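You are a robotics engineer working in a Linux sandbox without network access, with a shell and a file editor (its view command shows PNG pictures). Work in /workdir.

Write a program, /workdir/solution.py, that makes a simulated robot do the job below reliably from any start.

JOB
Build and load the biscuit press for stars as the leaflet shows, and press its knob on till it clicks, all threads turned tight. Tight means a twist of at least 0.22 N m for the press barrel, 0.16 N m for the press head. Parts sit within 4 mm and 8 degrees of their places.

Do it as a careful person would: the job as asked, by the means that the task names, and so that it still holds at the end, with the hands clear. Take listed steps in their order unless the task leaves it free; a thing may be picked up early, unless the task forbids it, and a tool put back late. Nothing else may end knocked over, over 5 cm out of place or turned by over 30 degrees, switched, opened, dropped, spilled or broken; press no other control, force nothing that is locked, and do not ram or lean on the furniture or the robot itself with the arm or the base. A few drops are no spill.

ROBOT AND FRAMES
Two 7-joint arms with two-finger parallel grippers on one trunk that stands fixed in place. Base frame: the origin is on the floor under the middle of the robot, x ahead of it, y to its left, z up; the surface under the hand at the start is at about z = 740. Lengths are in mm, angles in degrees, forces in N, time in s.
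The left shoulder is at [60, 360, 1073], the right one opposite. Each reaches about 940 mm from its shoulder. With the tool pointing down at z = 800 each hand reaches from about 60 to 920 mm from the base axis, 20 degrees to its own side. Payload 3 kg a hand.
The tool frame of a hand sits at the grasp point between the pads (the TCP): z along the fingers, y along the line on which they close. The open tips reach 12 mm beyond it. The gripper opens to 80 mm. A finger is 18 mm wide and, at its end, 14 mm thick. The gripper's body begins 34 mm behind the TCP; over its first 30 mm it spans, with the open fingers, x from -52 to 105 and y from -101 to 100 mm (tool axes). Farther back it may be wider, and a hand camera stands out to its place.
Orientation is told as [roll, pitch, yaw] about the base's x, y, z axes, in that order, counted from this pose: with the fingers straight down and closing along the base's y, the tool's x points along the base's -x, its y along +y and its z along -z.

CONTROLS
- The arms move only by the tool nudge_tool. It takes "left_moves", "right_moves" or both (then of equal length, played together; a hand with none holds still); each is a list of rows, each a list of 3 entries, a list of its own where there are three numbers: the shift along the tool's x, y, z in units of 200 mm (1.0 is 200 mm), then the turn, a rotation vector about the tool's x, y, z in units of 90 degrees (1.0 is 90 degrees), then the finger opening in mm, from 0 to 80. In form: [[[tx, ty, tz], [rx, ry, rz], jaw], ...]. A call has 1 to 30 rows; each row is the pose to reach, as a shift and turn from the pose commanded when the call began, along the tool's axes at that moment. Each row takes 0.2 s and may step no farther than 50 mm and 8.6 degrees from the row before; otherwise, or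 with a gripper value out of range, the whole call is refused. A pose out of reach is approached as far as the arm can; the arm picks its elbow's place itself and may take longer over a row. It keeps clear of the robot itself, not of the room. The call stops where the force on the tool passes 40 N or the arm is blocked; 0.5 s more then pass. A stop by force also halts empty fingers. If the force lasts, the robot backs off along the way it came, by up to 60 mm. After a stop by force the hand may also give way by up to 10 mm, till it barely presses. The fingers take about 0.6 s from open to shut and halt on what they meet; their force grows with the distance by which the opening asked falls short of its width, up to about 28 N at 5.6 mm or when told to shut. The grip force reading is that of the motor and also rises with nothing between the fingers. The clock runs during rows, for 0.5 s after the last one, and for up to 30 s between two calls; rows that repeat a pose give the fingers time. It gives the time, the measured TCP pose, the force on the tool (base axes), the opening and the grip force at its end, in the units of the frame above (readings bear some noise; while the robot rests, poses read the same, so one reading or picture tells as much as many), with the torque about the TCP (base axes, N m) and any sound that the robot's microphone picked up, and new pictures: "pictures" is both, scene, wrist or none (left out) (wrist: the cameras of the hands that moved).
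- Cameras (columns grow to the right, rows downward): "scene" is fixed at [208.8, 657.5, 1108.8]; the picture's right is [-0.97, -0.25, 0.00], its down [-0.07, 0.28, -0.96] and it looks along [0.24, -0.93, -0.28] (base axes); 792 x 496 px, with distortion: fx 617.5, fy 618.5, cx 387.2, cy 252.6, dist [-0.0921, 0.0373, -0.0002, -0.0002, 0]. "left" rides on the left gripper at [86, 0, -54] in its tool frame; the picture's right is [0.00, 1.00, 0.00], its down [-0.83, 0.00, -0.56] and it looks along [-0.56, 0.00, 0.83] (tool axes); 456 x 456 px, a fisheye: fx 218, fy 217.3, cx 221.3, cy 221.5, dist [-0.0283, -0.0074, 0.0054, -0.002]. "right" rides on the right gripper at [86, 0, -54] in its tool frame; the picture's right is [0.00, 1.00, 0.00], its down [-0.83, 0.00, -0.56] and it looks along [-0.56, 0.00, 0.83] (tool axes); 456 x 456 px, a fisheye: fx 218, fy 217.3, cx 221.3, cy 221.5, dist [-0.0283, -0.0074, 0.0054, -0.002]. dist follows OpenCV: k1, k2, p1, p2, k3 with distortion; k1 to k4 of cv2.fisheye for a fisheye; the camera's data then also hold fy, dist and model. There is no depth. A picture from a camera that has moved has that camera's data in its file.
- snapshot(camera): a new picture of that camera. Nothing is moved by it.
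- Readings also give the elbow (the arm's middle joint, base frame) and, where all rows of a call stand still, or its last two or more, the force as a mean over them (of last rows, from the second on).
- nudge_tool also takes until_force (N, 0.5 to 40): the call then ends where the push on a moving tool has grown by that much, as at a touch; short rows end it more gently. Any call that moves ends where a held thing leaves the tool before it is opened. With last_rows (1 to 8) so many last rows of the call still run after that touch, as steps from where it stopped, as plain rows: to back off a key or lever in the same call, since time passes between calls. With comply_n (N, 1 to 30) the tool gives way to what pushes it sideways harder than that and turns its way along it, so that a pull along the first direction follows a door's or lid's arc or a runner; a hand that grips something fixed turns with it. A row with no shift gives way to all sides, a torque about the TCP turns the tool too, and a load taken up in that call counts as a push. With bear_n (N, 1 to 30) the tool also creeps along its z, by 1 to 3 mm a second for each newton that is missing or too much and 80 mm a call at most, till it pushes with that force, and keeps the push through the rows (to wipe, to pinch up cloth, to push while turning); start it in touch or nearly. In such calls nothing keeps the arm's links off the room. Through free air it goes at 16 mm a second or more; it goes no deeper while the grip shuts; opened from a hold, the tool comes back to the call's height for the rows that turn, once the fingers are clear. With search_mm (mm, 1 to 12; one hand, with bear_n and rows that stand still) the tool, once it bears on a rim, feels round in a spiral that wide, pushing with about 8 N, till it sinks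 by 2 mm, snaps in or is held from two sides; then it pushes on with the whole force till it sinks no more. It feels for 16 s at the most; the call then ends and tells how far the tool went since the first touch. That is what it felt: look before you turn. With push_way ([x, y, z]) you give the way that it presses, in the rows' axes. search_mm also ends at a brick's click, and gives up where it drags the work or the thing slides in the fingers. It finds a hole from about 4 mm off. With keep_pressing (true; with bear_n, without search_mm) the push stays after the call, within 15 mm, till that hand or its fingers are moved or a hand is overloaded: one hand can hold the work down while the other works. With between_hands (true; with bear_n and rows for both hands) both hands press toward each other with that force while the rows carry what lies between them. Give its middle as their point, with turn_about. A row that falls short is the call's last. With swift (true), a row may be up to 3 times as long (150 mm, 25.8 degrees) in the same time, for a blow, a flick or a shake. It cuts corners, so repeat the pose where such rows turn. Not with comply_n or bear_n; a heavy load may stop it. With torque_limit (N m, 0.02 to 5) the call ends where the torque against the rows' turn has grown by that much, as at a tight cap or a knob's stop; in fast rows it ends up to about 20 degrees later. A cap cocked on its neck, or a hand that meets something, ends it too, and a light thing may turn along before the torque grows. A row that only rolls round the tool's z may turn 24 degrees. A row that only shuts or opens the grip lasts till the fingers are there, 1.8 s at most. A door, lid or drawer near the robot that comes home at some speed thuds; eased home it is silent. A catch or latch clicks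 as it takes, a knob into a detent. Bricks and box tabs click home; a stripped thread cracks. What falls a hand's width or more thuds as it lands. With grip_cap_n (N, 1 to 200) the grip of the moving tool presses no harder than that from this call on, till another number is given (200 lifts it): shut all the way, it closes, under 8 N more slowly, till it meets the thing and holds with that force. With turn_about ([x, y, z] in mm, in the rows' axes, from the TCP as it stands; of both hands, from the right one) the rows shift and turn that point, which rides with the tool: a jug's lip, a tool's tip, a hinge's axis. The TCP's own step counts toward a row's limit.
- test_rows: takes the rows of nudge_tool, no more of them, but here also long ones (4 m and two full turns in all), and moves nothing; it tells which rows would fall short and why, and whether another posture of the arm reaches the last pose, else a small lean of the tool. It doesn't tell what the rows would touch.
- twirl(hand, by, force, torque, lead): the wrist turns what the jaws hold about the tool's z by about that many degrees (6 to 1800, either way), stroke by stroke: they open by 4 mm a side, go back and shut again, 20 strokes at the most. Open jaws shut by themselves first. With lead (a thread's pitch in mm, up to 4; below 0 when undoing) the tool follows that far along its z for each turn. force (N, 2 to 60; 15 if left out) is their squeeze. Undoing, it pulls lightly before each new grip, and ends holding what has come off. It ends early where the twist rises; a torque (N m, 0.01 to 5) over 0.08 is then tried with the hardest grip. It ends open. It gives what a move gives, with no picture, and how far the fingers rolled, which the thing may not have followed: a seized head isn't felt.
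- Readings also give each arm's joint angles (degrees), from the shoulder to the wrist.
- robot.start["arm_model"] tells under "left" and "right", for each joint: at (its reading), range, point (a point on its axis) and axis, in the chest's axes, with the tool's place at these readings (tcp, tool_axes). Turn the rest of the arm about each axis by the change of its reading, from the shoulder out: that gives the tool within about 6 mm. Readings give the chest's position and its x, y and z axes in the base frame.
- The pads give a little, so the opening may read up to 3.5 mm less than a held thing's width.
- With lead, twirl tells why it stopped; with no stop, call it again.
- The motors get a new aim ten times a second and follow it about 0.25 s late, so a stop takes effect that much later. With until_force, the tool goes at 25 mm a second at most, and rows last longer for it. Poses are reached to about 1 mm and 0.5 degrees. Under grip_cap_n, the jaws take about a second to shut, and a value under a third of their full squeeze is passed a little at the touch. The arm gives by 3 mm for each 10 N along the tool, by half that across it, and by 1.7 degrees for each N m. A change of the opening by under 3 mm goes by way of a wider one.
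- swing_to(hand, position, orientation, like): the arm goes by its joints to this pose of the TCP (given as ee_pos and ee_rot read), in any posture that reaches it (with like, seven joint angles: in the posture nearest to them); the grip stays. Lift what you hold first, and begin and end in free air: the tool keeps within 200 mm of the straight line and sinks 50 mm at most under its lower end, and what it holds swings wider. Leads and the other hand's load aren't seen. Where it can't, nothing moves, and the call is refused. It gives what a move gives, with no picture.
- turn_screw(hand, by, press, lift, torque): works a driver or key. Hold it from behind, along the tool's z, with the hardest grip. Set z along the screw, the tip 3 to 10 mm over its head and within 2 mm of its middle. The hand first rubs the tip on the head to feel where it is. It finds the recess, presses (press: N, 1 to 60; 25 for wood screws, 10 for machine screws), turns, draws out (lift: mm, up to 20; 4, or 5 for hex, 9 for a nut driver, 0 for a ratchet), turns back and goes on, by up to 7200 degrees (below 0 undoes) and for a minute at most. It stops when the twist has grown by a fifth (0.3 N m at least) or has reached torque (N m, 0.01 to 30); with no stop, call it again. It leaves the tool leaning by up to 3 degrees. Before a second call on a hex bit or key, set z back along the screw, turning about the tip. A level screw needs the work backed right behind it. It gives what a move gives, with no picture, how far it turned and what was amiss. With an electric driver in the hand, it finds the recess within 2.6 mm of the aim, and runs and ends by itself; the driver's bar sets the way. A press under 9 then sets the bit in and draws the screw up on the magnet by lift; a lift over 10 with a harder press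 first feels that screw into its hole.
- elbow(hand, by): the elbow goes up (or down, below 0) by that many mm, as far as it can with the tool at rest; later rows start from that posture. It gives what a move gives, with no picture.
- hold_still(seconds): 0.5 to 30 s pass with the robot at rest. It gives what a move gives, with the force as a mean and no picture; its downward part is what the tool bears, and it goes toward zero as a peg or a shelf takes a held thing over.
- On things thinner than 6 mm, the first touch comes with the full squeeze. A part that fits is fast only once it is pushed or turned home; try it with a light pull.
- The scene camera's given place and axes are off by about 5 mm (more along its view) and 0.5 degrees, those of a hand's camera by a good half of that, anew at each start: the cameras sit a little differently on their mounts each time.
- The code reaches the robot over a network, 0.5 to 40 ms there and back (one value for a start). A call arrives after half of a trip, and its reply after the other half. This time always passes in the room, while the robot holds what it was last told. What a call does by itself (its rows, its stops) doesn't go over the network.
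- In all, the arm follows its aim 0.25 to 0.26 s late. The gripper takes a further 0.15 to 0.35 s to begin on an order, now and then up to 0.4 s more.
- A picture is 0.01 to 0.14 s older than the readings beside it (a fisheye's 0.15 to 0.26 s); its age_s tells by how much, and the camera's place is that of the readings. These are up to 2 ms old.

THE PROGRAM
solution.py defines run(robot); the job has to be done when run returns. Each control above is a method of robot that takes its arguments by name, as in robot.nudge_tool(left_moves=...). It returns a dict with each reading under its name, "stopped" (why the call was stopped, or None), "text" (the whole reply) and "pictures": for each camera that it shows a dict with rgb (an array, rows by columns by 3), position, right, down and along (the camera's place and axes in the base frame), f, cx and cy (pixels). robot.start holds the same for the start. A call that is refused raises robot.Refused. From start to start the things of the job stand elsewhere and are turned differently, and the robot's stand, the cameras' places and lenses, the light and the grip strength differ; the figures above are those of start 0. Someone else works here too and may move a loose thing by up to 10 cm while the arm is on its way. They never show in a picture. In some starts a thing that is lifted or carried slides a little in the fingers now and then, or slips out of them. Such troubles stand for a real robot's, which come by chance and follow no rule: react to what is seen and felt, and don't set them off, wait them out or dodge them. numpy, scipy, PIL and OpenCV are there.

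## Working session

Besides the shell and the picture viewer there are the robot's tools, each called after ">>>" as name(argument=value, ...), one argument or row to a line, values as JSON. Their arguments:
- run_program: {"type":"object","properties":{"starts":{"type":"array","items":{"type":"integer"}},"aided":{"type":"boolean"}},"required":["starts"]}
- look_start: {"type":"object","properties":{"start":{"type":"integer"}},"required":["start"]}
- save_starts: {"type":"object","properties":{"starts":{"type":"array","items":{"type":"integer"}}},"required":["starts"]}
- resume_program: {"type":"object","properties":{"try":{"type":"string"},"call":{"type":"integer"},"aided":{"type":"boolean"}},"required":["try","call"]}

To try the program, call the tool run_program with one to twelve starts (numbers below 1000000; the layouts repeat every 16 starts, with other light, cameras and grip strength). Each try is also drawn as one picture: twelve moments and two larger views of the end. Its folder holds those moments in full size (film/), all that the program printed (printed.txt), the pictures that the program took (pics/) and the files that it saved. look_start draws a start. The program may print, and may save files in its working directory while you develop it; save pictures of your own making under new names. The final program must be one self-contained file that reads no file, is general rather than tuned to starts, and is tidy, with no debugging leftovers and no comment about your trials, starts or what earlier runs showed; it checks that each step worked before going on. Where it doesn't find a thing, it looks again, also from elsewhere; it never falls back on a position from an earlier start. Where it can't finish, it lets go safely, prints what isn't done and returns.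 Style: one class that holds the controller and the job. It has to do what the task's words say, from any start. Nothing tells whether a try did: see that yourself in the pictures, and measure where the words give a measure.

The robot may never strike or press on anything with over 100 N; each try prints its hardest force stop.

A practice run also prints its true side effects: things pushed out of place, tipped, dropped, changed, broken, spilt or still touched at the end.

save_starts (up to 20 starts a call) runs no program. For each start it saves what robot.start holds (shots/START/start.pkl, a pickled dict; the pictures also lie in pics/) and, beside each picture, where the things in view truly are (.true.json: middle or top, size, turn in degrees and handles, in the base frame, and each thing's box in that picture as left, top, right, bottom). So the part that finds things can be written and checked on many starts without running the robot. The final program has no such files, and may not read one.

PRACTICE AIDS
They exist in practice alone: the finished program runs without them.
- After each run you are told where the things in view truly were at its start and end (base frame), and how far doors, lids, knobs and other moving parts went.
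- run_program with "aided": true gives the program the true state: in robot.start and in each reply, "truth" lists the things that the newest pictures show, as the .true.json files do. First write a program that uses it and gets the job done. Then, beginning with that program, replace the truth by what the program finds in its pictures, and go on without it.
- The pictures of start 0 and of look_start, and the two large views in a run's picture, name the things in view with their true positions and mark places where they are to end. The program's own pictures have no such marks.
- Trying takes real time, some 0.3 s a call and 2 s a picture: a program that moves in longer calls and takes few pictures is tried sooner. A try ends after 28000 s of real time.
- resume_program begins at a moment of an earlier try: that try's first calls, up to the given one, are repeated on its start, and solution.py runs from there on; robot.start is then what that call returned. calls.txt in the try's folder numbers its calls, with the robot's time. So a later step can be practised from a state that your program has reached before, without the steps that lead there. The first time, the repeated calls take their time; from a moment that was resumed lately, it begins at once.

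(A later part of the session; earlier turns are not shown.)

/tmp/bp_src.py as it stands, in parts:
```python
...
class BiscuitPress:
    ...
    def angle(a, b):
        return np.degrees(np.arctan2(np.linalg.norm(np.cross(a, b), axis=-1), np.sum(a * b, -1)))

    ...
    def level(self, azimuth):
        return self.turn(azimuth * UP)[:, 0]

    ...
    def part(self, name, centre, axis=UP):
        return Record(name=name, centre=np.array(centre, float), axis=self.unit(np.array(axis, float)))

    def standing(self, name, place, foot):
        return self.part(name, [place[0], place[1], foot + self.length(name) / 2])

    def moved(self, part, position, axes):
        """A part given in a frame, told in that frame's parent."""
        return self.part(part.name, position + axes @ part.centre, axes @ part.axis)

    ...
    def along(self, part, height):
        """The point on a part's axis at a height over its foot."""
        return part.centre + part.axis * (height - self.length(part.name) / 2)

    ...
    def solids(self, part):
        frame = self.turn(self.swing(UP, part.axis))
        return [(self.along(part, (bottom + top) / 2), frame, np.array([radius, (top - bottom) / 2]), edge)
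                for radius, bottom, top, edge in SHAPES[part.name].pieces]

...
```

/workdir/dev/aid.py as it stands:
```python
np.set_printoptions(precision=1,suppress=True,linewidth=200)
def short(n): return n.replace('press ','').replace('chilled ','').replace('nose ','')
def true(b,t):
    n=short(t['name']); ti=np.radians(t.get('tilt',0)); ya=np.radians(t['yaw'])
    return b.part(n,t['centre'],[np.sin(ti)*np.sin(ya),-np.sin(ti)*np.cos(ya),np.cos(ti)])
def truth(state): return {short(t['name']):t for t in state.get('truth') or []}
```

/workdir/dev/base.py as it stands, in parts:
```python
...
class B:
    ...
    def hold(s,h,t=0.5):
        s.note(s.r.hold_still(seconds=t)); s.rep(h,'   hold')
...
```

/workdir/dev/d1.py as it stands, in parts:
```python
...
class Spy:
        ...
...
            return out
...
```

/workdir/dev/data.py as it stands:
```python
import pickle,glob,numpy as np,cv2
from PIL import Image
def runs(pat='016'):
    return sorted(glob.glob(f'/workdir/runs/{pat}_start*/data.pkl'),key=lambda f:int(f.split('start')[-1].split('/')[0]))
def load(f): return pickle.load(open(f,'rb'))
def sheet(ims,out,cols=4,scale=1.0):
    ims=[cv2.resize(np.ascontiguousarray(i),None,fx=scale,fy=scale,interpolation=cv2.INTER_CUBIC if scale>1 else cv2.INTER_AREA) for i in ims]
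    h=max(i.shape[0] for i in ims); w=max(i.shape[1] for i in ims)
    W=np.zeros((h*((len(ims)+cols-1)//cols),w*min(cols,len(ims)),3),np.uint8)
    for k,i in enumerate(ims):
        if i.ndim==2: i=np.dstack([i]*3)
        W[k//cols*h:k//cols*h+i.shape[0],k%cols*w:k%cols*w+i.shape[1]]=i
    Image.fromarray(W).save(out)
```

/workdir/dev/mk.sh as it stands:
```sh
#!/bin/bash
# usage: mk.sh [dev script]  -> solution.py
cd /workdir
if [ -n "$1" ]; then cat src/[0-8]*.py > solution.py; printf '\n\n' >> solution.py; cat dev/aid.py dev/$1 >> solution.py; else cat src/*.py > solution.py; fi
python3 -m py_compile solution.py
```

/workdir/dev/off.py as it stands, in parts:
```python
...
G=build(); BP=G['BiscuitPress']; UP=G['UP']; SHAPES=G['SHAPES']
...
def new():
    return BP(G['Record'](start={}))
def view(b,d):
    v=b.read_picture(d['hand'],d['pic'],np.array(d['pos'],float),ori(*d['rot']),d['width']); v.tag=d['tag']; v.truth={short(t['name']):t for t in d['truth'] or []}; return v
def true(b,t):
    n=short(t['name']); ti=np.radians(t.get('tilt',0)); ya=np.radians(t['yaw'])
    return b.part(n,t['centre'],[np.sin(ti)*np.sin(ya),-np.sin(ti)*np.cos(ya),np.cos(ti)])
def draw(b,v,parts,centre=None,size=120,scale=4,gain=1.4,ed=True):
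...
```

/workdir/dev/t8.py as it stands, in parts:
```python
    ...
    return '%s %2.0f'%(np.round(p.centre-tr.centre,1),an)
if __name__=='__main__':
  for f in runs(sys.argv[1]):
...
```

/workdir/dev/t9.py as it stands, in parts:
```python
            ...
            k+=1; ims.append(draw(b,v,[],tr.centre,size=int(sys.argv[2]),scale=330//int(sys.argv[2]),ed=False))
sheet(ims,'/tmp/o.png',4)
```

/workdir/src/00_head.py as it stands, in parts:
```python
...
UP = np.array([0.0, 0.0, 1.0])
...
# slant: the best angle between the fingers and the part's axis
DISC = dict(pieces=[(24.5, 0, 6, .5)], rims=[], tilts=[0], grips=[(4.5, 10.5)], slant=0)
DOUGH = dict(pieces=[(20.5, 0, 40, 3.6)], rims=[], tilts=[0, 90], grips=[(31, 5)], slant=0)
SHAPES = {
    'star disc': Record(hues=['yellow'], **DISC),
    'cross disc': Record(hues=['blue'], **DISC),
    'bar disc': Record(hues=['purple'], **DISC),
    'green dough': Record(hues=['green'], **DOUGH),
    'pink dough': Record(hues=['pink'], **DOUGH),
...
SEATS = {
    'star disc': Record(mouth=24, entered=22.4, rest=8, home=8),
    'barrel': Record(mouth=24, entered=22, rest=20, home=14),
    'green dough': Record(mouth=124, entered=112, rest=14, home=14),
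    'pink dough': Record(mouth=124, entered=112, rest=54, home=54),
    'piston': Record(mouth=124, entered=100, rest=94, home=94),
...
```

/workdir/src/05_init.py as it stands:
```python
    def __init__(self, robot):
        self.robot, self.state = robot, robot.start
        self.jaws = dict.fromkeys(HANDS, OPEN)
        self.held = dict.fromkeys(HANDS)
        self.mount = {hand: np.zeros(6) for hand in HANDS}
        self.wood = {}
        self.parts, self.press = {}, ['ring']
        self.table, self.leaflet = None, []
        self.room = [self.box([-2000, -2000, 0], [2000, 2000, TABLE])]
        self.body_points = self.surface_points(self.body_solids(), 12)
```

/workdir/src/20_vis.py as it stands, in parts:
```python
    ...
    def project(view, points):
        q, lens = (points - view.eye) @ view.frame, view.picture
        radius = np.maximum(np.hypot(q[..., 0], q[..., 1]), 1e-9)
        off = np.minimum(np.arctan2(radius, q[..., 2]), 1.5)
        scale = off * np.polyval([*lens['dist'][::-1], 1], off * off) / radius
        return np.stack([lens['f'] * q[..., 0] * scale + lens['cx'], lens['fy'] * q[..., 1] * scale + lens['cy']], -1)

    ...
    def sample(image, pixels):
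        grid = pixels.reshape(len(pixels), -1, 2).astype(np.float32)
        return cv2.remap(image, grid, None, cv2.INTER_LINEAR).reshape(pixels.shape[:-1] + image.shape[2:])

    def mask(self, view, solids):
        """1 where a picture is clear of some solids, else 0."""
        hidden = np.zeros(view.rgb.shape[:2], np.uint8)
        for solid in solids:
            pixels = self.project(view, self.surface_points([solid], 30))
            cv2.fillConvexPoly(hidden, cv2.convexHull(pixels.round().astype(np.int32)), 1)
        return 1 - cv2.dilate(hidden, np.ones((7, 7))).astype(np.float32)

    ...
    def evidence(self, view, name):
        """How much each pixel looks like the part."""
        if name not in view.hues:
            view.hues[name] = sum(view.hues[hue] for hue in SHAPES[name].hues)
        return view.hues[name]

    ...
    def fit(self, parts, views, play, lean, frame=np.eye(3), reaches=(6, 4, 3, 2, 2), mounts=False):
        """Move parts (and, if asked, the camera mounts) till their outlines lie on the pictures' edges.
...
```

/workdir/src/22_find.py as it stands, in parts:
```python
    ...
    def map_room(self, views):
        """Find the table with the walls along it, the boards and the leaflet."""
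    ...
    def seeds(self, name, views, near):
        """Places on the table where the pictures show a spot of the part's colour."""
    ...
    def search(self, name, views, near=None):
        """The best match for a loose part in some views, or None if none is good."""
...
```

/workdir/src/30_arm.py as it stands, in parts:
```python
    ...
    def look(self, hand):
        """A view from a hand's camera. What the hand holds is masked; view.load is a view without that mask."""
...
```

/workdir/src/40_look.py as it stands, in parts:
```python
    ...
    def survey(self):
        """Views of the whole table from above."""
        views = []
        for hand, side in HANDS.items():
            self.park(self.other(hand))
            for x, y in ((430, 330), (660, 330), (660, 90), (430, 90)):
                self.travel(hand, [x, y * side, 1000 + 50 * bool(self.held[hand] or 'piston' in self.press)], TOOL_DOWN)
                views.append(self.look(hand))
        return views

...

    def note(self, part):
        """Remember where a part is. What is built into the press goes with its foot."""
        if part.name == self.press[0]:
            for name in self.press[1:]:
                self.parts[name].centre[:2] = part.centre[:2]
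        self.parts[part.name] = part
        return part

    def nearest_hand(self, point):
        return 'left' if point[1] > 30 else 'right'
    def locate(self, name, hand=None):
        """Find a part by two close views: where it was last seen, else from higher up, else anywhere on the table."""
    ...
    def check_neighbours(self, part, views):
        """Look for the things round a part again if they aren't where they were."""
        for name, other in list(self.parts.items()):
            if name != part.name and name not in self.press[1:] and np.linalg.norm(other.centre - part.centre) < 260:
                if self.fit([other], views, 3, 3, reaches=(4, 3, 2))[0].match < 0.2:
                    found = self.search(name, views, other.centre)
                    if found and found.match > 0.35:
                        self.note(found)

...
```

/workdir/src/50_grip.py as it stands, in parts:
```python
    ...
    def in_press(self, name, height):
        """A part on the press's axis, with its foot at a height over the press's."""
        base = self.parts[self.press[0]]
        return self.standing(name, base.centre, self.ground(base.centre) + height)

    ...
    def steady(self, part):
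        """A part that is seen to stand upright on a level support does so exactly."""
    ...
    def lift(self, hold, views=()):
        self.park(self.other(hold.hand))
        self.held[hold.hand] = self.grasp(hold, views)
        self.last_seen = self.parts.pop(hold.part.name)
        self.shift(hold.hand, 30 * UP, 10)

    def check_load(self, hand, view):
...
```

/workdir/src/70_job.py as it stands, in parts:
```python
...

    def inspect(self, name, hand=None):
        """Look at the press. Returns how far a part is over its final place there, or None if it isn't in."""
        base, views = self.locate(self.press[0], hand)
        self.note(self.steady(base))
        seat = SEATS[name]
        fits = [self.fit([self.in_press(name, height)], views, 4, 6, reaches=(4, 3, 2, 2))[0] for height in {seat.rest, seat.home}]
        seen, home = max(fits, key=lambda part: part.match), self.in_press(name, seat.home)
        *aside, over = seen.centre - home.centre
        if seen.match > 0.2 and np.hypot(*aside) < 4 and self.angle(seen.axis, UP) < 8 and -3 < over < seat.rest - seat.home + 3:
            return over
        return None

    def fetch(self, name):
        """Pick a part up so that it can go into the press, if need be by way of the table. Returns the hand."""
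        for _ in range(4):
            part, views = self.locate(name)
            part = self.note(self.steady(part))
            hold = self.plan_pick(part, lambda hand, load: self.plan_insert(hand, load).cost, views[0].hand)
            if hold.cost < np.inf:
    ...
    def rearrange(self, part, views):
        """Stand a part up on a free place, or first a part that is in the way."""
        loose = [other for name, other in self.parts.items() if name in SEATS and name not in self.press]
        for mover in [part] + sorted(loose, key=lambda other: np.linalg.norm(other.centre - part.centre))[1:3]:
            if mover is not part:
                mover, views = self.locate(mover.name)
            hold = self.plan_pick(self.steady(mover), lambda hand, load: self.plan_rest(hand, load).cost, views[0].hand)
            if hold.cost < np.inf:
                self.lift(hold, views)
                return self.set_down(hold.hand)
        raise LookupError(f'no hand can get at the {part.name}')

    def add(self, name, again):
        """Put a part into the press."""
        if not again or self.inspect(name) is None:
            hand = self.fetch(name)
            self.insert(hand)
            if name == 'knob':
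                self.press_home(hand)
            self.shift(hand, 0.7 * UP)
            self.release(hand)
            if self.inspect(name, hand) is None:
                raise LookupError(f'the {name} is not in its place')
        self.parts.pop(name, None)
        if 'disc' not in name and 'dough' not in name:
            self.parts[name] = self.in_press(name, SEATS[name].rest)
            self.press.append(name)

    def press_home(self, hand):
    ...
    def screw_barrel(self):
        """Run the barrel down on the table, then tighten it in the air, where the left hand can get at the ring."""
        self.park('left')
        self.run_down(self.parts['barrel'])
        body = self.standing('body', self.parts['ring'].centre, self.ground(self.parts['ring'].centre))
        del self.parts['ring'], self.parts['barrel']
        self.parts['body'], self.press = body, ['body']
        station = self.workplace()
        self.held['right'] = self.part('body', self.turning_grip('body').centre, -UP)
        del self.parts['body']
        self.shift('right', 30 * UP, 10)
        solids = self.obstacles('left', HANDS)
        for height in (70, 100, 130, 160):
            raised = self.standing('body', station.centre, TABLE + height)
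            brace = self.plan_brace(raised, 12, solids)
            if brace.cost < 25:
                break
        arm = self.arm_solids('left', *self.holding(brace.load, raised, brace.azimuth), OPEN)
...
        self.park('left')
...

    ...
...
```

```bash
        low, high = self.sweep(self.held['right'], raised, solids + arm)
        self.travel('right', *self.holding(self.held['right'], raised, high))
        self.settle('right', *self.holding(self.held['right'], raised, high))
        self.grasp(brace)
        self.tighten(raised, TWISTS['barrel'], low, high, 0)
        self.release('left')
        self.park('left')
        self.set_down('right', Record(cost=0, part=station, azimuth=self.azimuth(high)))

    def screw_head(self):
        self.park('right')
        body = self.parts['body']
        self.grasp(self.plan_brace(body, 82, self.obstacles('left')))
        head = self.in_press('head', SEATS['head'].rest)
        low, high = self.take_to_turn(head)
        self.bear(4)
        self.tighten(head, TWISTS['head'], low, high, 4)
        self.parts['head'] = self.in_press('head', SEATS['head'].home)
        self.release('right')
        self.release('left')

    def work(self):
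        self.take_stock()
        for name in SEATS:
            self.add(name, False)
            if name == 'barrel':
                self.screw_barrel()
            if name == 'head':
                self.screw_head()
        for hand in HANDS:
            self.park(hand)
EOF
python3 - <<'EOF'
s=open('/workdir/src/50_grip.py').read()
s=s.replace("np.arange(count) * 360 / count * (count // 2 - 1 + count // 12 * 0)]","np.arange(count) * 360 / count]")
open('/workdir/src/50_grip.py','w').write(s)
EOF
cat > dev/d1.py <<'EOF'
import pickle,functools,traceback
class Spy:
    """logs; in aided runs compares with the truth"""
    def __init__(s,robot):
        s.robot=robot; s.n=0; s.T={}; s.start=robot.start; s.Refused=robot.Refused
    def __getattr__(s,name):
        f=getattr(s.robot,name)
        def call(**kw):
            r=f(**kw); s.n+=1; s.T.update(truth(r)); s.last=r
            for l in r['text'].split('\n'):
                if 'heard' in l or 'left the' in l or 'slip' in l: print('   !!',s.n,l[:150])
            return r
        return call
def err(b,p,T):
    n={'body':'ring'}.get(p.name,p.name)
    if n not in T: return '?'
    t=true(b,T[n]); c=b.along(p,12) if p.name=='body' else p.centre
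    return '%s t%.0f/%.0f'%(c-t.centre,b.angle(p.axis,UP),T[n].get('tilt',0))
def instrument(robot):
    r=Spy(robot); b=BiscuitPress(r); b.D=D=[]; depth=[0]; tag=['']
    def wrap(name,after=None,before=None):
        f=getattr(b,name)
        def g(*a,**k):
            if before: print('%4d %5.0f'%(r.n,b.state['time']),name,before(*a,**k))
            old=tag[0]; tag[0]=old+'/'+name
            try: out=f(*a,**k)
            finally: tag[0]=old
            if after: print('%4d %5.0f'%(r.n,b.state['time']),' ',name,after(out,*a,**k))
            return out
        setattr(b,name,g)
    look=b.look
    def spy(h):
        v=look(h); s=b.state
        D.append(dict(tag=tag[0],n=r.n,hand=h,pic=s['pictures'][h],pos=s[h+'_ee_pos'],rot=s[h+'_ee_rot'],width=s[h+'_width'],truth=s.get('truth'),held=b.held[h] and vars(b.held[h]).copy(),mount=dict(b.mount),parts={n:vars(p).copy() for n,p in b.parts.items()})); return v
    b.look=spy
    H=lambda o:'none' if o.cost==np.inf else '%s c%.0f az%.0f slant%.0f w%.0f'%(o.hand,o.cost,o.azimuth,np.degrees(np.arctan2(o.load.axis[0],-o.load.axis[2])),o.width)
    def inhand(h):
        if not b.held[h]: return ''
        p,R=b.pose(h); return 'load '+err(b,b.moved(b.held[h],p,R),r.T)
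    wrap('add',before=lambda n,*a:n.upper())
    wrap('locate',lambda o,*a:'%s %s m%.2f %s'%(o[0].name,o[0].centre,o[0].match,err(b,o[0],r.T)))
    wrap('plan_pick',lambda o,*a:H(o))
    wrap('grasp',lambda o,h,*a:'%s w%.1f'%(H(h) if hasattr(h,'cost') else '',b.reading(h.hand,'width')))
    cl=b.check_load
    def check(h,v):
        old=b.held[h]; s=b.fit([b.moved(old,v.position,v.axes)],[v.load],(8,.3,8),(1,10,1),v.axes,(10,8,6,4,3,2,2))[0]
        print('       load expected',err(b,b.moved(old,v.position,v.axes),r.T),'seen',err(b,s,r.T),'m%.2f'%s.match,'diff',v.axes.T@(s.centre-v.position)-old.centre); cl(h,v)
        if b.held[h] is not old: print('       SLID')
    b.check_load=check
    wrap('hover',lambda o,h:'%s press %s m%.2f'%(H(o),err(b,b.parts[b.press[0]],r.T),b.parts[b.press[0]].match))
    wrap('lower',lambda o,h,p,*a:'foot %.1f aim err %s F%s M%s'%(o-740,b.moved(b.held[h],*b.pose(h)).centre[:2]-p.centre[:2],b.reading(h,'contact_force'),np.round(b.reading(h,'moment')*100)))
    wrap('inspect',lambda o,n,*a:'%s over %s truth %s'%(n,o and round(o,1),n in r.T and (r.T[n]['centre'],r.T[n]['tilt'])))
    wrap('stroke',lambda o,p,s,e,*a,**k:'%.0f->%.0f went %.0f z%.1f F%s Mz %.2f %.2f'%(s,e,o,b.pose('right')[0][2],b.reading('right','contact_force'),b.reading('right','moment')[2],b.reading('left','moment')[2]))
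    wrap('tighten',lambda o,*a:'turned %.0f'%o)
    wrap('workplace',lambda o:o.centre)
    for n in ('take_stock','screw_barrel','screw_head','set_down','rearrange','survey','press_home'): wrap(n,before=lambda *a,**k:'')
    return b
def run(robot):
    b=instrument(robot)
    try: b.work()
    except Exception: print(traceback.format_exc()[-900:])
    finally: pickle.dump(b.D,open('data.pkl','wb'))
EOF
dev/mk.sh d1.py
```

```text
(no output)
```

>>> run_program(
  starts=[0],
  aided=true,
)

```text
start 0: the program ran to its end; ended at 234 s after 138 calls; force stops 0; side effects: none; picture: runs/019_start0/film.png
truly, at the start (base frame, mm): nose ring middle [560.0, -15.0, 752.0], turned -135.0 degrees; star disc middle [389.0, 113.0, 761.0], turned 89.0 degrees; chilled green dough middle [353.0, -66.0, 760.0], turned -157.0 degrees; chilled pink dough middle [566.0, -98.0, 760.0], turned 84.0 degrees; press piston middle [427.0, -403.0, 798.0], turned -54.0 degrees; press barrel middle [628.0, -392.0, 795.0], turned -143.0 degrees; press head middle [441.0, -196.0, 753.0], turned -172.0 degrees; press knob middle [601.0, -174.0, 755.0], turned -96.0 degrees; parts board middle [480.0, -335.0, 745.0], turned -90.0 degrees; bar disc middle [569.0, 111.0, 761.0], turned 89.0 degrees; cross disc middle [479.0, 112.0, 761.0], turned 89.0 degrees; press leaflet middle [775.0, -92.0, 873.0], turned -91.0 degrees; disc board middle [480.0, 154.0, 749.0], turned -91.0 degrees
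truly, at the end (base frame, mm): nose ring middle [560.0, -15.0, 752.0], turned -135.0 degrees; star disc middle [560.0, -15.0, 751.0], turned 43.0 degrees; chilled green dough middle [353.0, -66.0, 760.0], turned -157.0 degrees; chilled pink dough middle [566.0, -98.0, 760.0], turned 84.0 degrees; press piston middle [427.0, -403.0, 798.0], turned -54.0 degrees; press barrel middle [628.0, -392.0, 795.0], turned -143.0 degrees; press head middle [441.0, -196.0, 753.0], turned -172.0 degrees; press knob middle [601.0, -174.0, 755.0], turned -96.0 degrees; bar disc middle [569.0, 111.0, 761.0], turned 89.0 degrees; press leaflet middle [775.0, -92.0, 873.0], turned -91.0 degrees; cross disc middle [479.0, 112.0, 761.0], turned 89.0 degrees; disc board middle [480.0, 154.0, 749.0], turned -91.0 degrees; parts board middle [480.0, -335.0, 745.0], turned -90.0 degrees
   0     0 take_stock 
   0     0 survey 
  50    93 add STAR DISC
  56   111   locate star disc [389.3 112.4 759.5] m0.61 [ 0.3 -0.6 -1.5] t3/0
  56   111   plan_pick right c50 az220 slant0 w71
  68   132   grasp right c50 az220 slant0 w71 w47.9
       load expected [ 0.2 -0.7 -0.2] t0/0 seen [ 2.3  5.1 -4. ] t4/0 m0.33 diff [-6.2  0.1  3.9]
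       SLID
       load expected [ 5.6  0.1 -4. ] t0/3 seen [ 4.6  0.2 -5. ] t0/3 m0.41 diff [1.  0.1 1. ]
  73   141   hover right c25 az180 slant4 w12 press [-0.7  1.3  2.1] t4/0 m0.35
  79   148   lower foot 19.1 aim err [0.2 0.1] F[ 0.6 -0.1  0.2] M[0. 4. 0.]
  90   161 survey 
 116   200 survey 
Traceback (most recent call last):
  File "solution.py", line 1272, in run
    try: b.work()
         ~~~~~~^^
  File "solution.py", line 1198, in work
    self.add(name, False)
    ~~~~~~~~^^^^^^^^^^^^^
  File "solution.py", line 1238, in g
    try: out=f(*a,**k)
             ~^^^^^^^^
  File "solution.py", line 1139, in add
    if self.inspect(name, hand) is None:
       ~~~~~~~~~~~~^^^^^^^^^^^^
  File "solution.py", line 1238, in g
    try: out=f(*a,**k)
             ~^^^^^^^^
  File "solution.py", line 1096, in inspect
    base, views = self.locate(self.press[0], hand)
                  ~~~~~~~~~~~^^^^^^^^^^^^^^^^^^^^^
  File "solution.py", line 1238, in g
    try: out=f(*a,**k)
             ~^^^^^^^^
  File "solution.py", line 721, in locate
    raise RuntimeError(f'the {name} is nowhere to be seen')
RuntimeError: the ring is nowhere to be seen
```

```bash
cd /workdir/dev && cat > v.py <<'EOF'
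"""v.py run start  n1 n2 ... : list views or draw them"""
from off import *
R=G['Record']
def get(run,st): return load(f'/workdir/runs/{run}_start{st}/data.pkl')
def restore(D,d):
    b=new(); b.mount=d['mount']
    for h in ('left','right'): view(b,[e for e in D if e['hand']==h][0])
    b.parts={n:R(**p) for n,p in d['parts'].items()}
    return b
def V(b,d):
    v=view(b,d)
    if d['held']:
        v.held=b.moved(R(**d['held']),v.position,v.axes); v.load=R(**vars(v)); v.free=v.free*b.mask(v,b.solids(v.held))
    return v
if __name__=='__main__':
    D=get(*sys.argv[1:3])
    if len(sys.argv)==3: print(' '.join('%d:%s%s'%(d['n'],d['tag'].split('/')[-1],d['hand'][0].upper()) for d in D))
    else:
        ims=[]
        for a in sys.argv[3:]:
            n,*name=a.split(':'); d=[d for d in D if d['n']==int(n)][0]; b=restore(D,d); v=V(b,d)
            if not name: ims.append(np.clip(v.picture['rgb']*1.3,0,255).astype(np.uint8)); continue
            size=int(name[1]) if len(name)>1 else 152; name=name[0].replace('_',' ')
            if name=='held': ims.append(draw(b,v.load,[v.held],size=size,scale=456//size))
            else: ims.append(draw(b,v,[b.parts[name[1:]] if name[0]=='@' else true(b,v.truth[name])],size=size,scale=456//size))
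        sheet(ims,'/tmp/o.png',3)
EOF
python3 v.py 019 0
```

```text
3:surveyL 5:surveyL 7:surveyL 9:surveyL 12:surveyR 14:surveyR 16:surveyR 18:surveyR 21:take_stockL 24:take_stockL 27:take_stockL 30:take_stockL 33:take_stockL 38:take_stockR 41:take_stockR 44:take_stockR 47:take_stockR 50:take_stockR 54:locateL 56:locateL 60:graspR 71:hoverR 73:hoverR 84:locateR 86:locateR 88:locateR 90:locateR 93:surveyL 95:surveyL 97:surveyL 99:surveyL 102:surveyR 104:surveyR 106:surveyR 108:surveyR 110:locateR 112:locateR 114:locateR 116:locateR 119:surveyL 121:surveyL 123:surveyL 125:surveyL 128:surveyR 130:surveyR 132:surveyR 134:surveyR 136:locateR 138:locateR
```

```bash
cd /workdir/dev && python3 v.py 019 0 60:star_disc 71 71:held:228 73:ring 84:ring:114 86:ring:114
```

```text
(no output)
```

View /tmp/o.png

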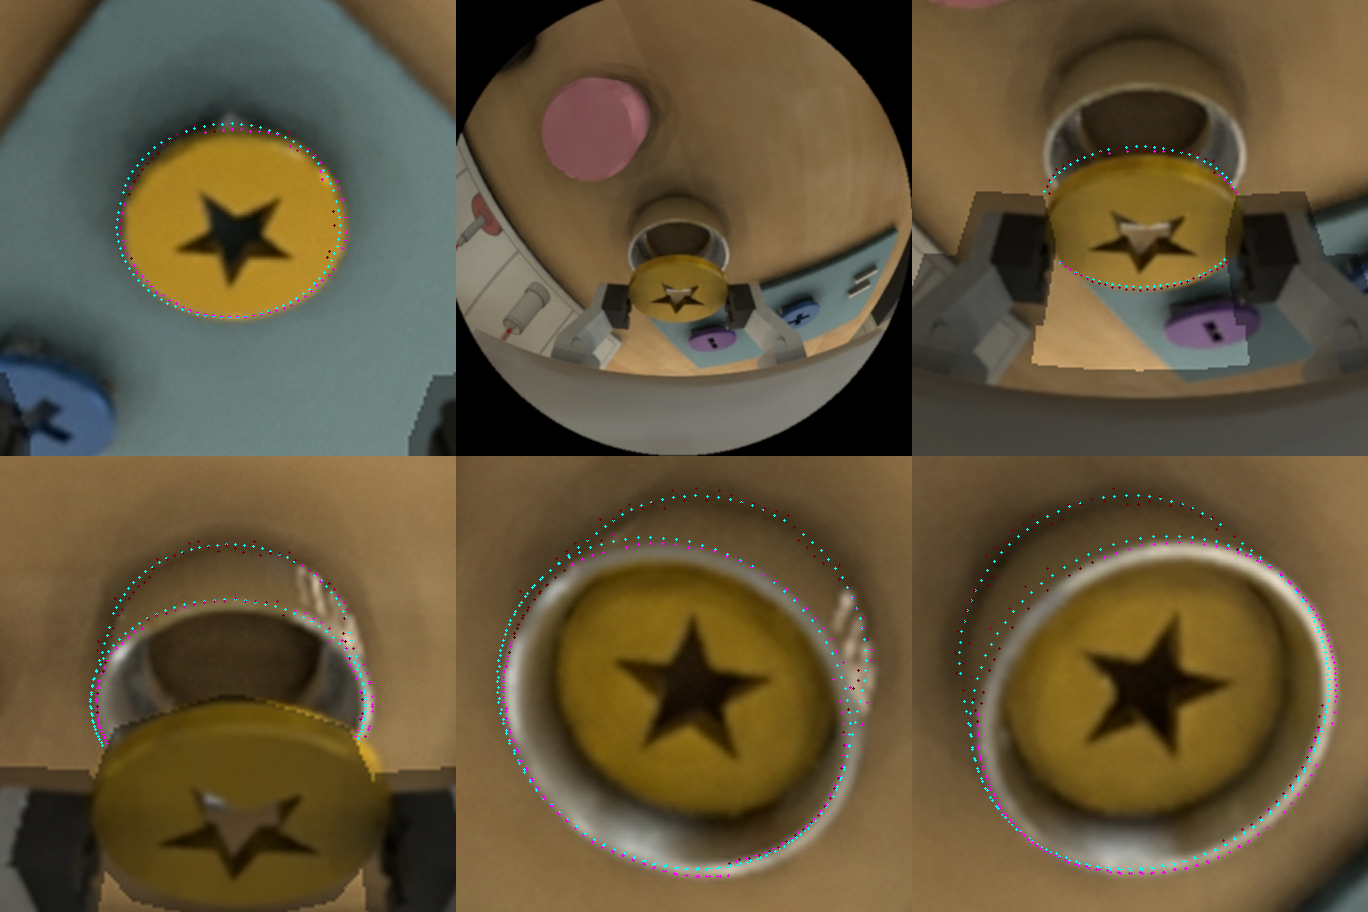

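```bash
cd /workdir/dev && cat > t11.py <<'EOF'
from v import *
D=get('019',0); g=lambda n:[d for d in D if d['n']==n][0]
b=restore(D,g(84)); C=[V(b,g(84)),V(b,g(86))]; b.parts.pop('star disc',0)
b.map_room([V(b,d) for d in D[:8]])
for hues in (['pale'],['pale','yellow']):
  for r,e in ((29,.5),(28.5,.5),(29,1.5)):
    SHAPES['ring'].hues=hues; SHAPES['ring'].pieces=[(29,0,24,e)]; SHAPES['ring'].rims=[(r-(e>1)*.7,24,1)]
    for v in C: v.hues.pop('ring',0)
    tr=true(b,C[0].truth['ring']); p=b.search('ring',C,tr.centre); q=b.fit([tr],C,3,3)[0]
    print(hues,r,e,b.seeds('ring',C,tr.centre)[:3].tolist(),p and (p.centre-tr.centre,p.match),q.centre-tr.centre,q.match)
b=restore(D,g(71)); H=[V(b,g(71))]; C=[V(b,g(n)) for n in (54,56,60)]; tr=true(b,C[0].truth['star disc'])
for pc in ([(24.5,0,6,.5)],[(24.5,1,6,.5)],[(24.5,2,6,.5)],[(24.5,3,6,.5)],[(24.5,0,6,1.5)],[(24.5,0,6,2.5)],[(24.5,1.5,6,1.5)]):
    SHAPES['star disc'].pieces=pc
    q=b.fit([tr],C,3,3)[0]; v=H[0]; s=b.fit([v.held],[v.load],(8,.3,8),(1,10,1),v.axes)[0]
    print(pc,q.centre-tr.centre,round(b.angle(q.axis,UP),1),round(q.match,2),'|',v.axes.T@(s.centre-v.held.centre),round(b.angle(s.axis,UP),1),round(s.match,2))
ims=[draw(b,v,[],tr.centre,size=90,scale=5) for v in C]+[draw(b,H[0].load,[],H[0].held.centre,size=114,scale=4,gain=2)]
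sheet(ims,'/tmp/o.png',2)
EOF
python3 t11.py
```

```text
['pale'] 29 0.5 [[568.0, -12.0], [600.0, 80.0], [600.0, 116.0]] (array([-0.03,  1.69,  0.58]), np.float64(0.6602779549813586)) [-0.04  1.68  0.58] 0.659113129495713
['pale'] 28.5 0.5 [[568.0, -12.0], [600.0, 80.0], [600.0, 116.0]] (array([-0.26,  1.55,  0.91]), np.float64(0.5562842035686545)) [-0.27  1.53  0.92] 0.5579971404358723
['pale'] 29 1.5 [[568.0, -12.0], [600.0, 80.0], [600.0, 116.0]] (array([-0.51,  1.51,  1.48]), np.float64(0.5265335250596925)) [-0.43  1.39  1.42] 0.5262247730095485
['pale', 'yellow'] 29 0.5 [[564.0, -12.0], [600.0, 80.0], [600.0, 116.0]] (array([-0.03,  1.68,  0.57]), np.float64(0.6571800749569736)) [-0.03  1.69  0.56] 0.6579842664100923
['pale', 'yellow'] 28.5 0.5 [[564.0, -12.0], [600.0, 80.0], [600.0, 116.0]] (array([0.16, 1.74, 1.36]), np.float64(0.5501559240001402)) [-0.26  1.53  0.9 ] 0.5587657410887362
['pale', 'yellow'] 29 1.5 [[564.0, -12.0], [600.0, 80.0], [600.0, 116.0]] (array([0.04, 1.7 , 1.77]), np.float64(0.5596802102323529)) [-0.43  1.38  1.42] 0.5248061232598545
[(24.5, 0, 6, 0.5)] [-0.48  0.19 -0.08] 3.8 0.47 | [-6.07  0.08  3.8 ] 3.7 0.31
[(24.5, 1, 6, 0.5)] [-0.8   0.41 -0.02] 2.7 0.49 | [-5.69  0.06  3.95] 4.8 0.3
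[(24.5, 2, 6, 0.5)] [-1.07  0.59 -0.04] 1.6 0.53 | [-4.94  0.07  3.74] 5.4 0.3
[(24.5, 3, 6, 0.5)] [-1.07  0.82 -0.24] 1.2 0.53 | [-5.11  0.09  4.32] 6.8 0.3
[(24.5, 0, 6, 1.5)] [-0.82  0.45  0.47] 2.2 0.51 | [-4.61  0.09  2.72] 4.2 0.27
[(24.5, 0, 6, 2.5)] [-1.16  0.76  1.13] 1.3 0.53 | [-3.95  0.09  2.21] 5.4 0.28
[(24.5, 1.5, 6, 1.5)] [-1.02  0.82  0.42] 0.9 0.54 | [-5.01  0.07  3.66] 6.5 0.29
```

View /tmp/o.png

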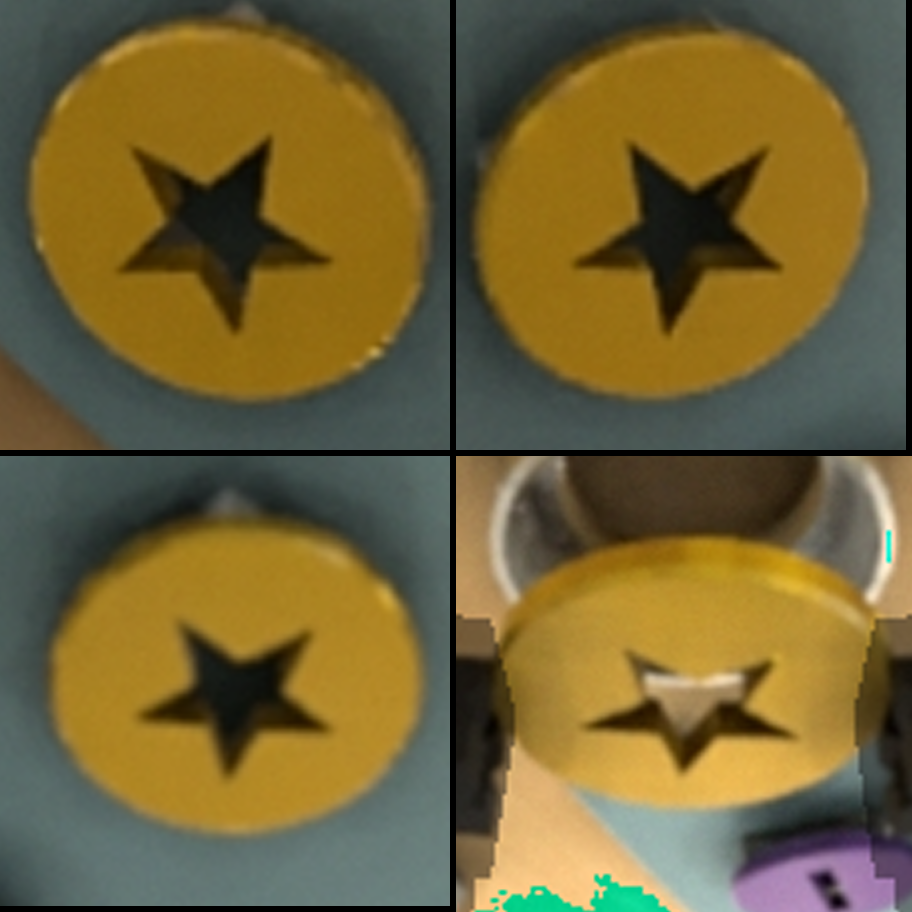

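```bash
cd /workdir && cat > dev/ed.py <<'EOF'
def sub(f,a,b):
    f='/workdir/'+(f if '/' in f else 'src/'+f); s=open(f).read(); assert s.count(a)>=1,(f,a); open(f,'w').write(s.replace(a,b))
def method(f,name,text):
    """replace a whole method"""
    import re
    f='/workdir/src/'+f; s=open(f).read()
    m=re.search(r'(    @staticmethod\n)?    def '+name+r'\(.*?(?=\n    def |\n    @static|\n    # ---|\Z)',s,re.S); assert m,name
    open(f,'w').write(s[:m.start()]+text.lstrip('\n').rstrip()+'\n'+s[m.end():] if text.strip() else s[:m.start()]+s[m.end()+1:])
EOF
cd dev && python3 - <<'EOF'
from ed import *
sub('70_job.py','''        base, views = self.locate(self.press[0], hand)
''','''        if name not in self.press:
            self.parts.pop(name, None)
        base, views = self.locate(self.press[0], hand)
''')
sub('50_grip.py',"        self.last_seen = self.parts.pop(hold.part.name)\n","        self.last_seen = self.parts.pop(hold.part.name)\n        self.look(hold.hand)\n")
sub('dev/d1.py',"; cl(h,v)\n","\n")
sub('00_head.py',"pieces=[(24.5, 0, 6, .5)]","pieces=[(24.5, 0, 6, 2)]")
EOF
./mk.sh d1.py
```

```text
(no output)
```

>>> run_program(
  starts=[0],
  aided=true,
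)

```text
start 0: the program ran to its end; ended at 190 s after 114 calls; force stops 1, the hardest at 42 N; side effects: none; picture: runs/020_start0/film.png
truly, at the start (base frame, mm): nose ring middle [560.0, -15.0, 752.0], turned -135.0 degrees; star disc middle [389.0, 113.0, 761.0], turned 89.0 degrees; chilled green dough middle [353.0, -66.0, 760.0], turned -157.0 degrees; chilled pink dough middle [566.0, -98.0, 760.0], turned 84.0 degrees; press piston middle [427.0, -403.0, 798.0], turned -54.0 degrees; press barrel middle [628.0, -392.0, 795.0], turned -143.0 degrees; press head middle [441.0, -196.0, 753.0], turned -172.0 degrees; press knob middle [601.0, -174.0, 755.0], turned -96.0 degrees; parts board middle [480.0, -335.0, 745.0], turned -90.0 degrees; bar disc middle [569.0, 111.0, 761.0], turned 89.0 degrees; cross disc middle [479.0, 112.0, 761.0], turned 89.0 degrees; press leaflet middle [775.0, -92.0, 873.0], turned -91.0 degrees; disc board middle [480.0, 154.0, 749.0], turned -91.0 degrees
truly, at the end (base frame, mm): nose ring middle [561.0, -14.0, 752.0], turned -135.0 degrees; star disc middle [560.0, -14.0, 751.0], turned 99.0 degrees; chilled green dough middle [353.0, -66.0, 760.0], turned -157.0 degrees; chilled pink dough middle [566.0, -98.0, 760.0], turned 84.0 degrees; press piston middle [427.0, -403.0, 798.0], turned -54.0 degrees; press barrel middle [561.0, -15.0, 815.0], turned -113.0 degrees; press head middle [441.0, -196.0, 753.0], turned -172.0 degrees; press knob middle [601.0, -174.0, 755.0], turned -96.0 degrees; bar disc middle [569.0, 111.0, 761.0], turned 89.0 degrees; cross disc middle [479.0, 112.0, 761.0], turned 89.0 degrees; disc board middle [480.0, 154.0, 749.0], turned -91.0 degrees;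 press leaflet middle [775.0, -92.0, 873.0], turned -91.0 degrees; parts board middle [480.0, -335.0, 745.0], turned -90.0 degrees
   0     0 take_stock 
   0     0 survey 
  50    92 add STAR DISC
  56   110   locate star disc [388.9 112.8 760. ] m0.63 [-0.1 -0.2 -1. ] t1/0
  56   110   plan_pick right c51 az220 slant0 w71
  68   130   grasp right c51 az220 slant0 w71 w47.7
       load expected [-0.7 -0.9 -0.1] t0/0 seen [ 2.5  3.1 -2.6] t3/0 m0.39 diff [-5.1  0.1  2.5]
  72   136   hover right c33 az230 slant0 w61 press [-1.2  1.3  2. ] t2/0 m0.34
  78   141   lower foot 22.0 aim err [ 1.3 -0.4] F[-0.3  0.2  1.3] M[ 2. -1.  0.]
  85   149   locate ring [560.3 -13.2 752.7] m0.65 [0.3 1.8 0.7] t1/0
  85   149   inspect star disc over 2.8 truth ([560.0, -14.0, 751.0], 0)
  85   149 add BARREL
  89   155   locate barrel [ 628.3 -390.4  794.7] m0.59 [ 0.3  1.6 -0.3] t0/0
  89   155   plan_pick right c7 az180 slant0 w72
  99   172   grasp right c7 az180 slant0 w72 w49.2
       load expected [-0.3  0.6  0.1] t0/0 seen [ 0.6  1.5 -1.4] t0/0 m0.40 diff [-1.3  0.3  1.5]
 104   180   hover right c0 az210 slant0 w62 press [-0.4  1.3  0. ] t0/0 m0.47
 110   186   lower foot 20.5 aim err [-0.7 -1.1] F[-0.2 -1.1  0.1] M[-1.  7.  1.]
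e 712, in locate
    views = self.close_views(hand or self.nearest_hand(old.centre), old, 150 if misses else 55)
  File "solution.py", line 685, in close_views
    return [self.look_at(hand, top, (25, side, height)) for side in (-45, 45)]
            ~~~~~~~~~~~~^^^^^^^^^^^^^^^^^^^^^^^^^^^^^^^
  File "solution.py", line 679, in look_at
    self.travel(hand, *pose)
    ~~~~~~~~~~~^^^^^^^^^^^^^
  File "solution.py", line 629, in travel
    self.nudge(hand, self.line(self.pose(hand), batch[0]) + batch[1:])
    ~~~~~~~~~~^^^^^^^^^^^^^^^^^^^^^^^^^^^^^^^^^^^^^^^^^^^^^^^^^^^^^^^^
  File "solution.py", line 577, in nudge
    raise LookupError(f'the {hand} arm was stopped: {self.state["stopped"]}')
LookupError: the right arm was stopped: stopped in row 4 (right hand): the force on the tool passed its limit at 42 N (the readings are from after the stop); the commanded pose is now the measured one
```

```bash
cd /workdir/dev && python3 - <<'EOF'
from ed import *
sub('70_job.py','''        if name not in self.press:
            self.parts.pop(name, None)
''','')
method('22_find.py','rivals','''
    def together(self, name):
        """The names of a part and, if it is the press's foot, of all that is on or in it."""
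        if name != self.base or name not in self.parts:
            return [name]
        return [part.name for part in self.parts.values() if np.linalg.norm((part.centre - self.parts[name].centre)[:2]) < 20]

    def rivals(self, name):
        """The solids of all the other parts."""
        own = self.together(name)
        return [solid for part in self.parts.values() if part.name not in own for solid in self.solids(part)]
''')
sub('05_init.py',"self.parts, self.press = {}, ['ring']","self.parts, self.base = {}, 'ring'")
method('40_look.py','note','''
    def note(self, part):
        """Remember where a part is. What is on the press goes with its foot."""
        for name in self.together(part.name):
            if name != part.name:
                self.parts[name].centre[:2] += (part.centre - self.parts[part.name].centre)[:2]
        self.parts[part.name] = part
        return part
''')
sub('40_look.py',"'piston' in self.press","self.base == 'body'")
sub('40_look.py',"        for name, other in list(self.parts.items()):\n            if name != part.name and name not in self.press[1:] and","        inside = set(self.together(self.base)) - {self.base}\n        for name, other in list(self.parts.items()):\n            if name != part.name and name not in inside and")
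for f in ('50_grip.py','60_screw.py','70_job.py','dev/d1.py'): sub(f,"b.press[0]" if 'dev' in f else "self.press[0]","b.base" if 'dev' in f else "self.base")
sub('70_job.py',"name not in self.press]","name not in self.together(self.base)]")
sub('70_job.py',"            self.press.append(name)\n","")
sub('70_job.py',"self.parts['body'], self.press = body, ['body']","self.parts['body'], self.base = body, 'body'")
sub('dev/d1.py',"traceback.format_exc()[-900:]","' | '.join(l.strip() for l in traceback.format_exc().split('\\n') if l.startswith(('  File','Look','Runt')) and ', in g' not in l or 'Error' in l).replace('File \"solution.py\", ','')")
EOF
./mk.sh d1.py
```

```text
(no output)
```

>>> run_program(
  starts=[0],
  aided=true,
)

```text
start 0: the program ran to its end; ended at 150 s after 87 calls; force stops 0; side effects: none; picture: runs/021_start0/film.png
truly, at the start (base frame, mm): nose ring middle [560.0, -15.0, 752.0], turned -135.0 degrees; star disc middle [389.0, 113.0, 761.0], turned 89.0 degrees; chilled green dough middle [353.0, -66.0, 760.0], turned -157.0 degrees; chilled pink dough middle [566.0, -98.0, 760.0], turned 84.0 degrees; press piston middle [427.0, -403.0, 798.0], turned -54.0 degrees; press barrel middle [628.0, -392.0, 795.0], turned -143.0 degrees; press head middle [441.0, -196.0, 753.0], turned -172.0 degrees; press knob middle [601.0, -174.0, 755.0], turned -96.0 degrees; parts board middle [480.0, -335.0, 745.0], turned -90.0 degrees; bar disc middle [569.0, 111.0, 761.0], turned 89.0 degrees; cross disc middle [479.0, 112.0, 761.0], turned 89.0 degrees; press leaflet middle [775.0, -92.0, 873.0], turned -91.0 degrees; disc board middle [480.0, 154.0, 749.0], turned -91.0 degrees
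truly, at the end (base frame, mm): nose ring middle [559.0, -14.0, 752.0], turned -136.0 degrees; star disc middle [558.0, -13.0, 751.0], turned 109.0 degrees; chilled green dough middle [353.0, -66.0, 760.0], turned -157.0 degrees; chilled pink dough middle [566.0, -98.0, 760.0], turned 84.0 degrees; press piston middle [427.0, -403.0, 798.0], turned -54.0 degrees; press barrel middle [628.0, -392.0, 795.0], turned -143.0 degrees; press head middle [441.0, -196.0, 753.0], turned -172.0 degrees; press knob middle [601.0, -174.0, 755.0], turned -96.0 degrees; bar disc middle [569.0, 111.0, 761.0], turned 89.0 degrees; press leaflet middle [775.0, -92.0, 873.0], turned -91.0 degrees; cross disc middle [479.0, 112.0, 761.0], turned 89.0 degrees; disc board middle [480.0, 154.0, 749.0], turned -91.0 degrees; parts board middle [480.0, -335.0, 745.0], turned -90.0 degrees
   0     0 take_stock 
   0     0 survey 
  50    92 add STAR DISC
  56   109   locate star disc [388.8 112.9 760.1] m0.67 [-0.2 -0.1 -0.9] t1/0
  56   109   plan_pick right c51 az220 slant0 w71
  70   130   grasp right c51 az220 slant0 w71 w47.5
       load expected [-0.9 -1.1 -0.2] t0/1 seen [ 1.3  2.8 -2.1] t3/1 m0.45 diff [-4.5  0.1  1.9]
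  74   136   hover right c29 az240 slant0 w61 press [-1.2  1.   2.6] t4/0 m0.27
  80   142   lower foot 20.8 aim err [-0.4  0.3] F[ 0.3 -1.2  1.3] M[3. 2. 3.]
  87   150   locate ring [558.5 -12.2 752.9] m0.68 [-0.5  1.8  0.9] t0/0
  87   150   inspect star disc over None truth ([558.0, -13.0, 751.0], 0)
line 1279, in run | line 1205, in work | line 1148, in add | raise LookupError(f'the {name} is not in its place') | LookupError: the star disc is not in its place
```

```bash
cd /workdir/dev && cat > t12.py <<'EOF'
from v import *
ims=[]
for run,ns in (('019',(84,86)),('020',(83,85)),('021',(85,87))):
    D=get(run,0); g=lambda n:[d for d in D if d['n']==n][0]
    b=restore(D,g(ns[0])); C=[V(b,g(n)) for n in ns]
    ring=b.fit([true(b,C[0].truth['ring'])],C,3,3)[0]; p=b.standing('star disc',ring.centre,748)
    for mask in (0,1):
        if mask:
            for v in C: v.free=v.free*(1-b.mask(v,[(ring.centre*[1,1,0]+764*UP,np.eye(3),np.array([21.5,0.1]),0)]))
        for pl in (4,(1,1,4)):
            q=b.fit([p],C,pl,6,reaches=(4,3,2,2))[0]; print(run,mask,pl,q.centre-p.centre,round(b.angle(q.axis,UP),1),round(q.match,2))
    ims+=[draw(b,v,[p],size=114) for v in C]
sheet(ims,'/tmp/o.png',3)
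EOF
python3 t12.py
```

```text
019 0 4 [ 0.36 -0.47  1.63] 5.2 0.22
019 0 (1, 1, 4) [ 0.25 -0.31  1.77] 5.9 0.24
019 1 4 [-0.53 -1.12  1.67] 1.9 0.28
019 1 (1, 1, 4) [-0.06 -0.58  1.93] 5.1 0.24
020 0 4 [-0.52  0.79  2.89] 5.3 0.26
020 0 (1, 1, 4) [-0.39  0.69  2.83] 5.7 0.25
020 1 4 [-1.37  0.75  2.91] 4.2 0.33
020 1 (1, 1, 4) [-0.15  0.55  2.68] 6.5 0.32
021 0 4 [-0.78  0.28  3.11] 5.5 0.23
021 0 (1, 1, 4) [-0.6   0.23  2.88] 5.6 0.21
021 1 4 [-1.38  0.38  2.55] 1.9 0.26
021 1 (1, 1, 4) [-0.57  0.23  2.75] 5.4 0.29
```

View /tmp/o.png

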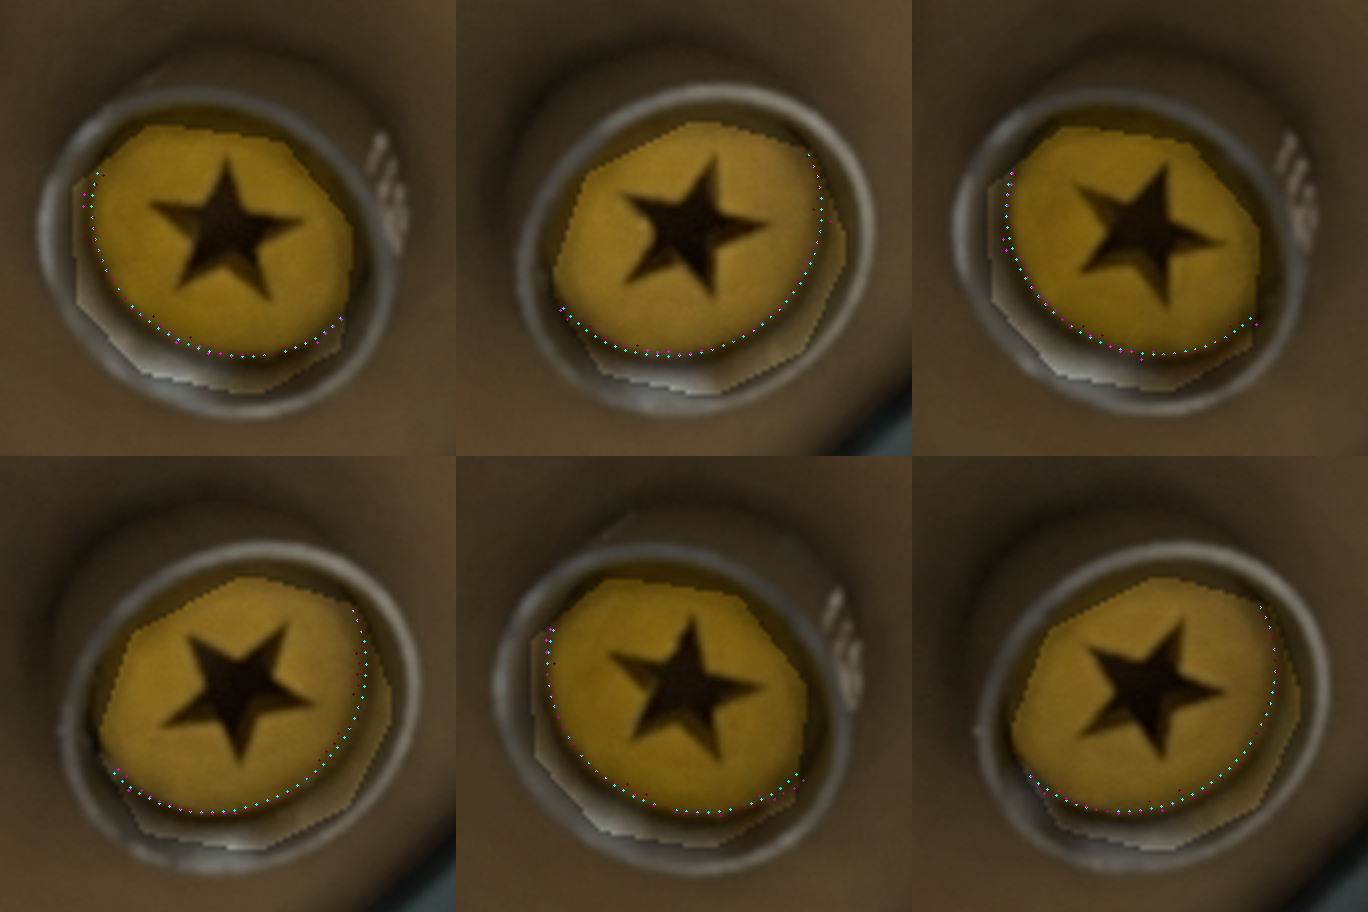

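```bash
cd /workdir/dev && python3 - <<'EOF'
from ed import *
method('70_job.py','inspect','''
    def inspect(self, name, hand=None):
        """Look at the press. Returns how far a part is over its final place there, or None if it isn't in."""
        base, views = self.locate(self.base, hand)
        foot, seat = self.along(self.note(self.steady(base)), 0), SEATS[name]
        if 'disc' in name:
            circle = np.array([self.level(azimuth) for azimuth in range(0, 360, 15)])
            floor, rim = (np.mean([self.sample(self.evidence(view, name), self.project(view, foot + points)) for view in views])
                          for points in (17 * circle + 14 * UP, 28 * circle + seat.mouth * UP))
            return 0.0 if floor > 0.65 and rim < 0.12 else None
        fits = [self.fit([self.in_press(name, height)], views, 4, 6, reaches=(4, 3, 2, 2))[0] for height in {seat.rest, seat.home}]
        seen = max(fits, key=lambda part: part.match)
        *aside, over = seen.centre - self.in_press(name, seat.home).centre
        print('       inspect', np.round(aside, 1), round(over, 1), round(self.angle(seen.axis, UP)), round(seen.match, 2))
        if seen.match > 0.2 and np.hypot(*aside) < 4 and self.angle(seen.axis, UP) < 8 and -3 < over < seat.rest - seat.home + 3:
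            return over
        return None
''')
sub('dev/d1.py',"    try: b.work()","    ins=b.inspect\n    b.inspect=lambda *a: ins(*a) or 0\n    try: b.work()")
EOF
./mk.sh d1.py
```

```text
(no output)
```

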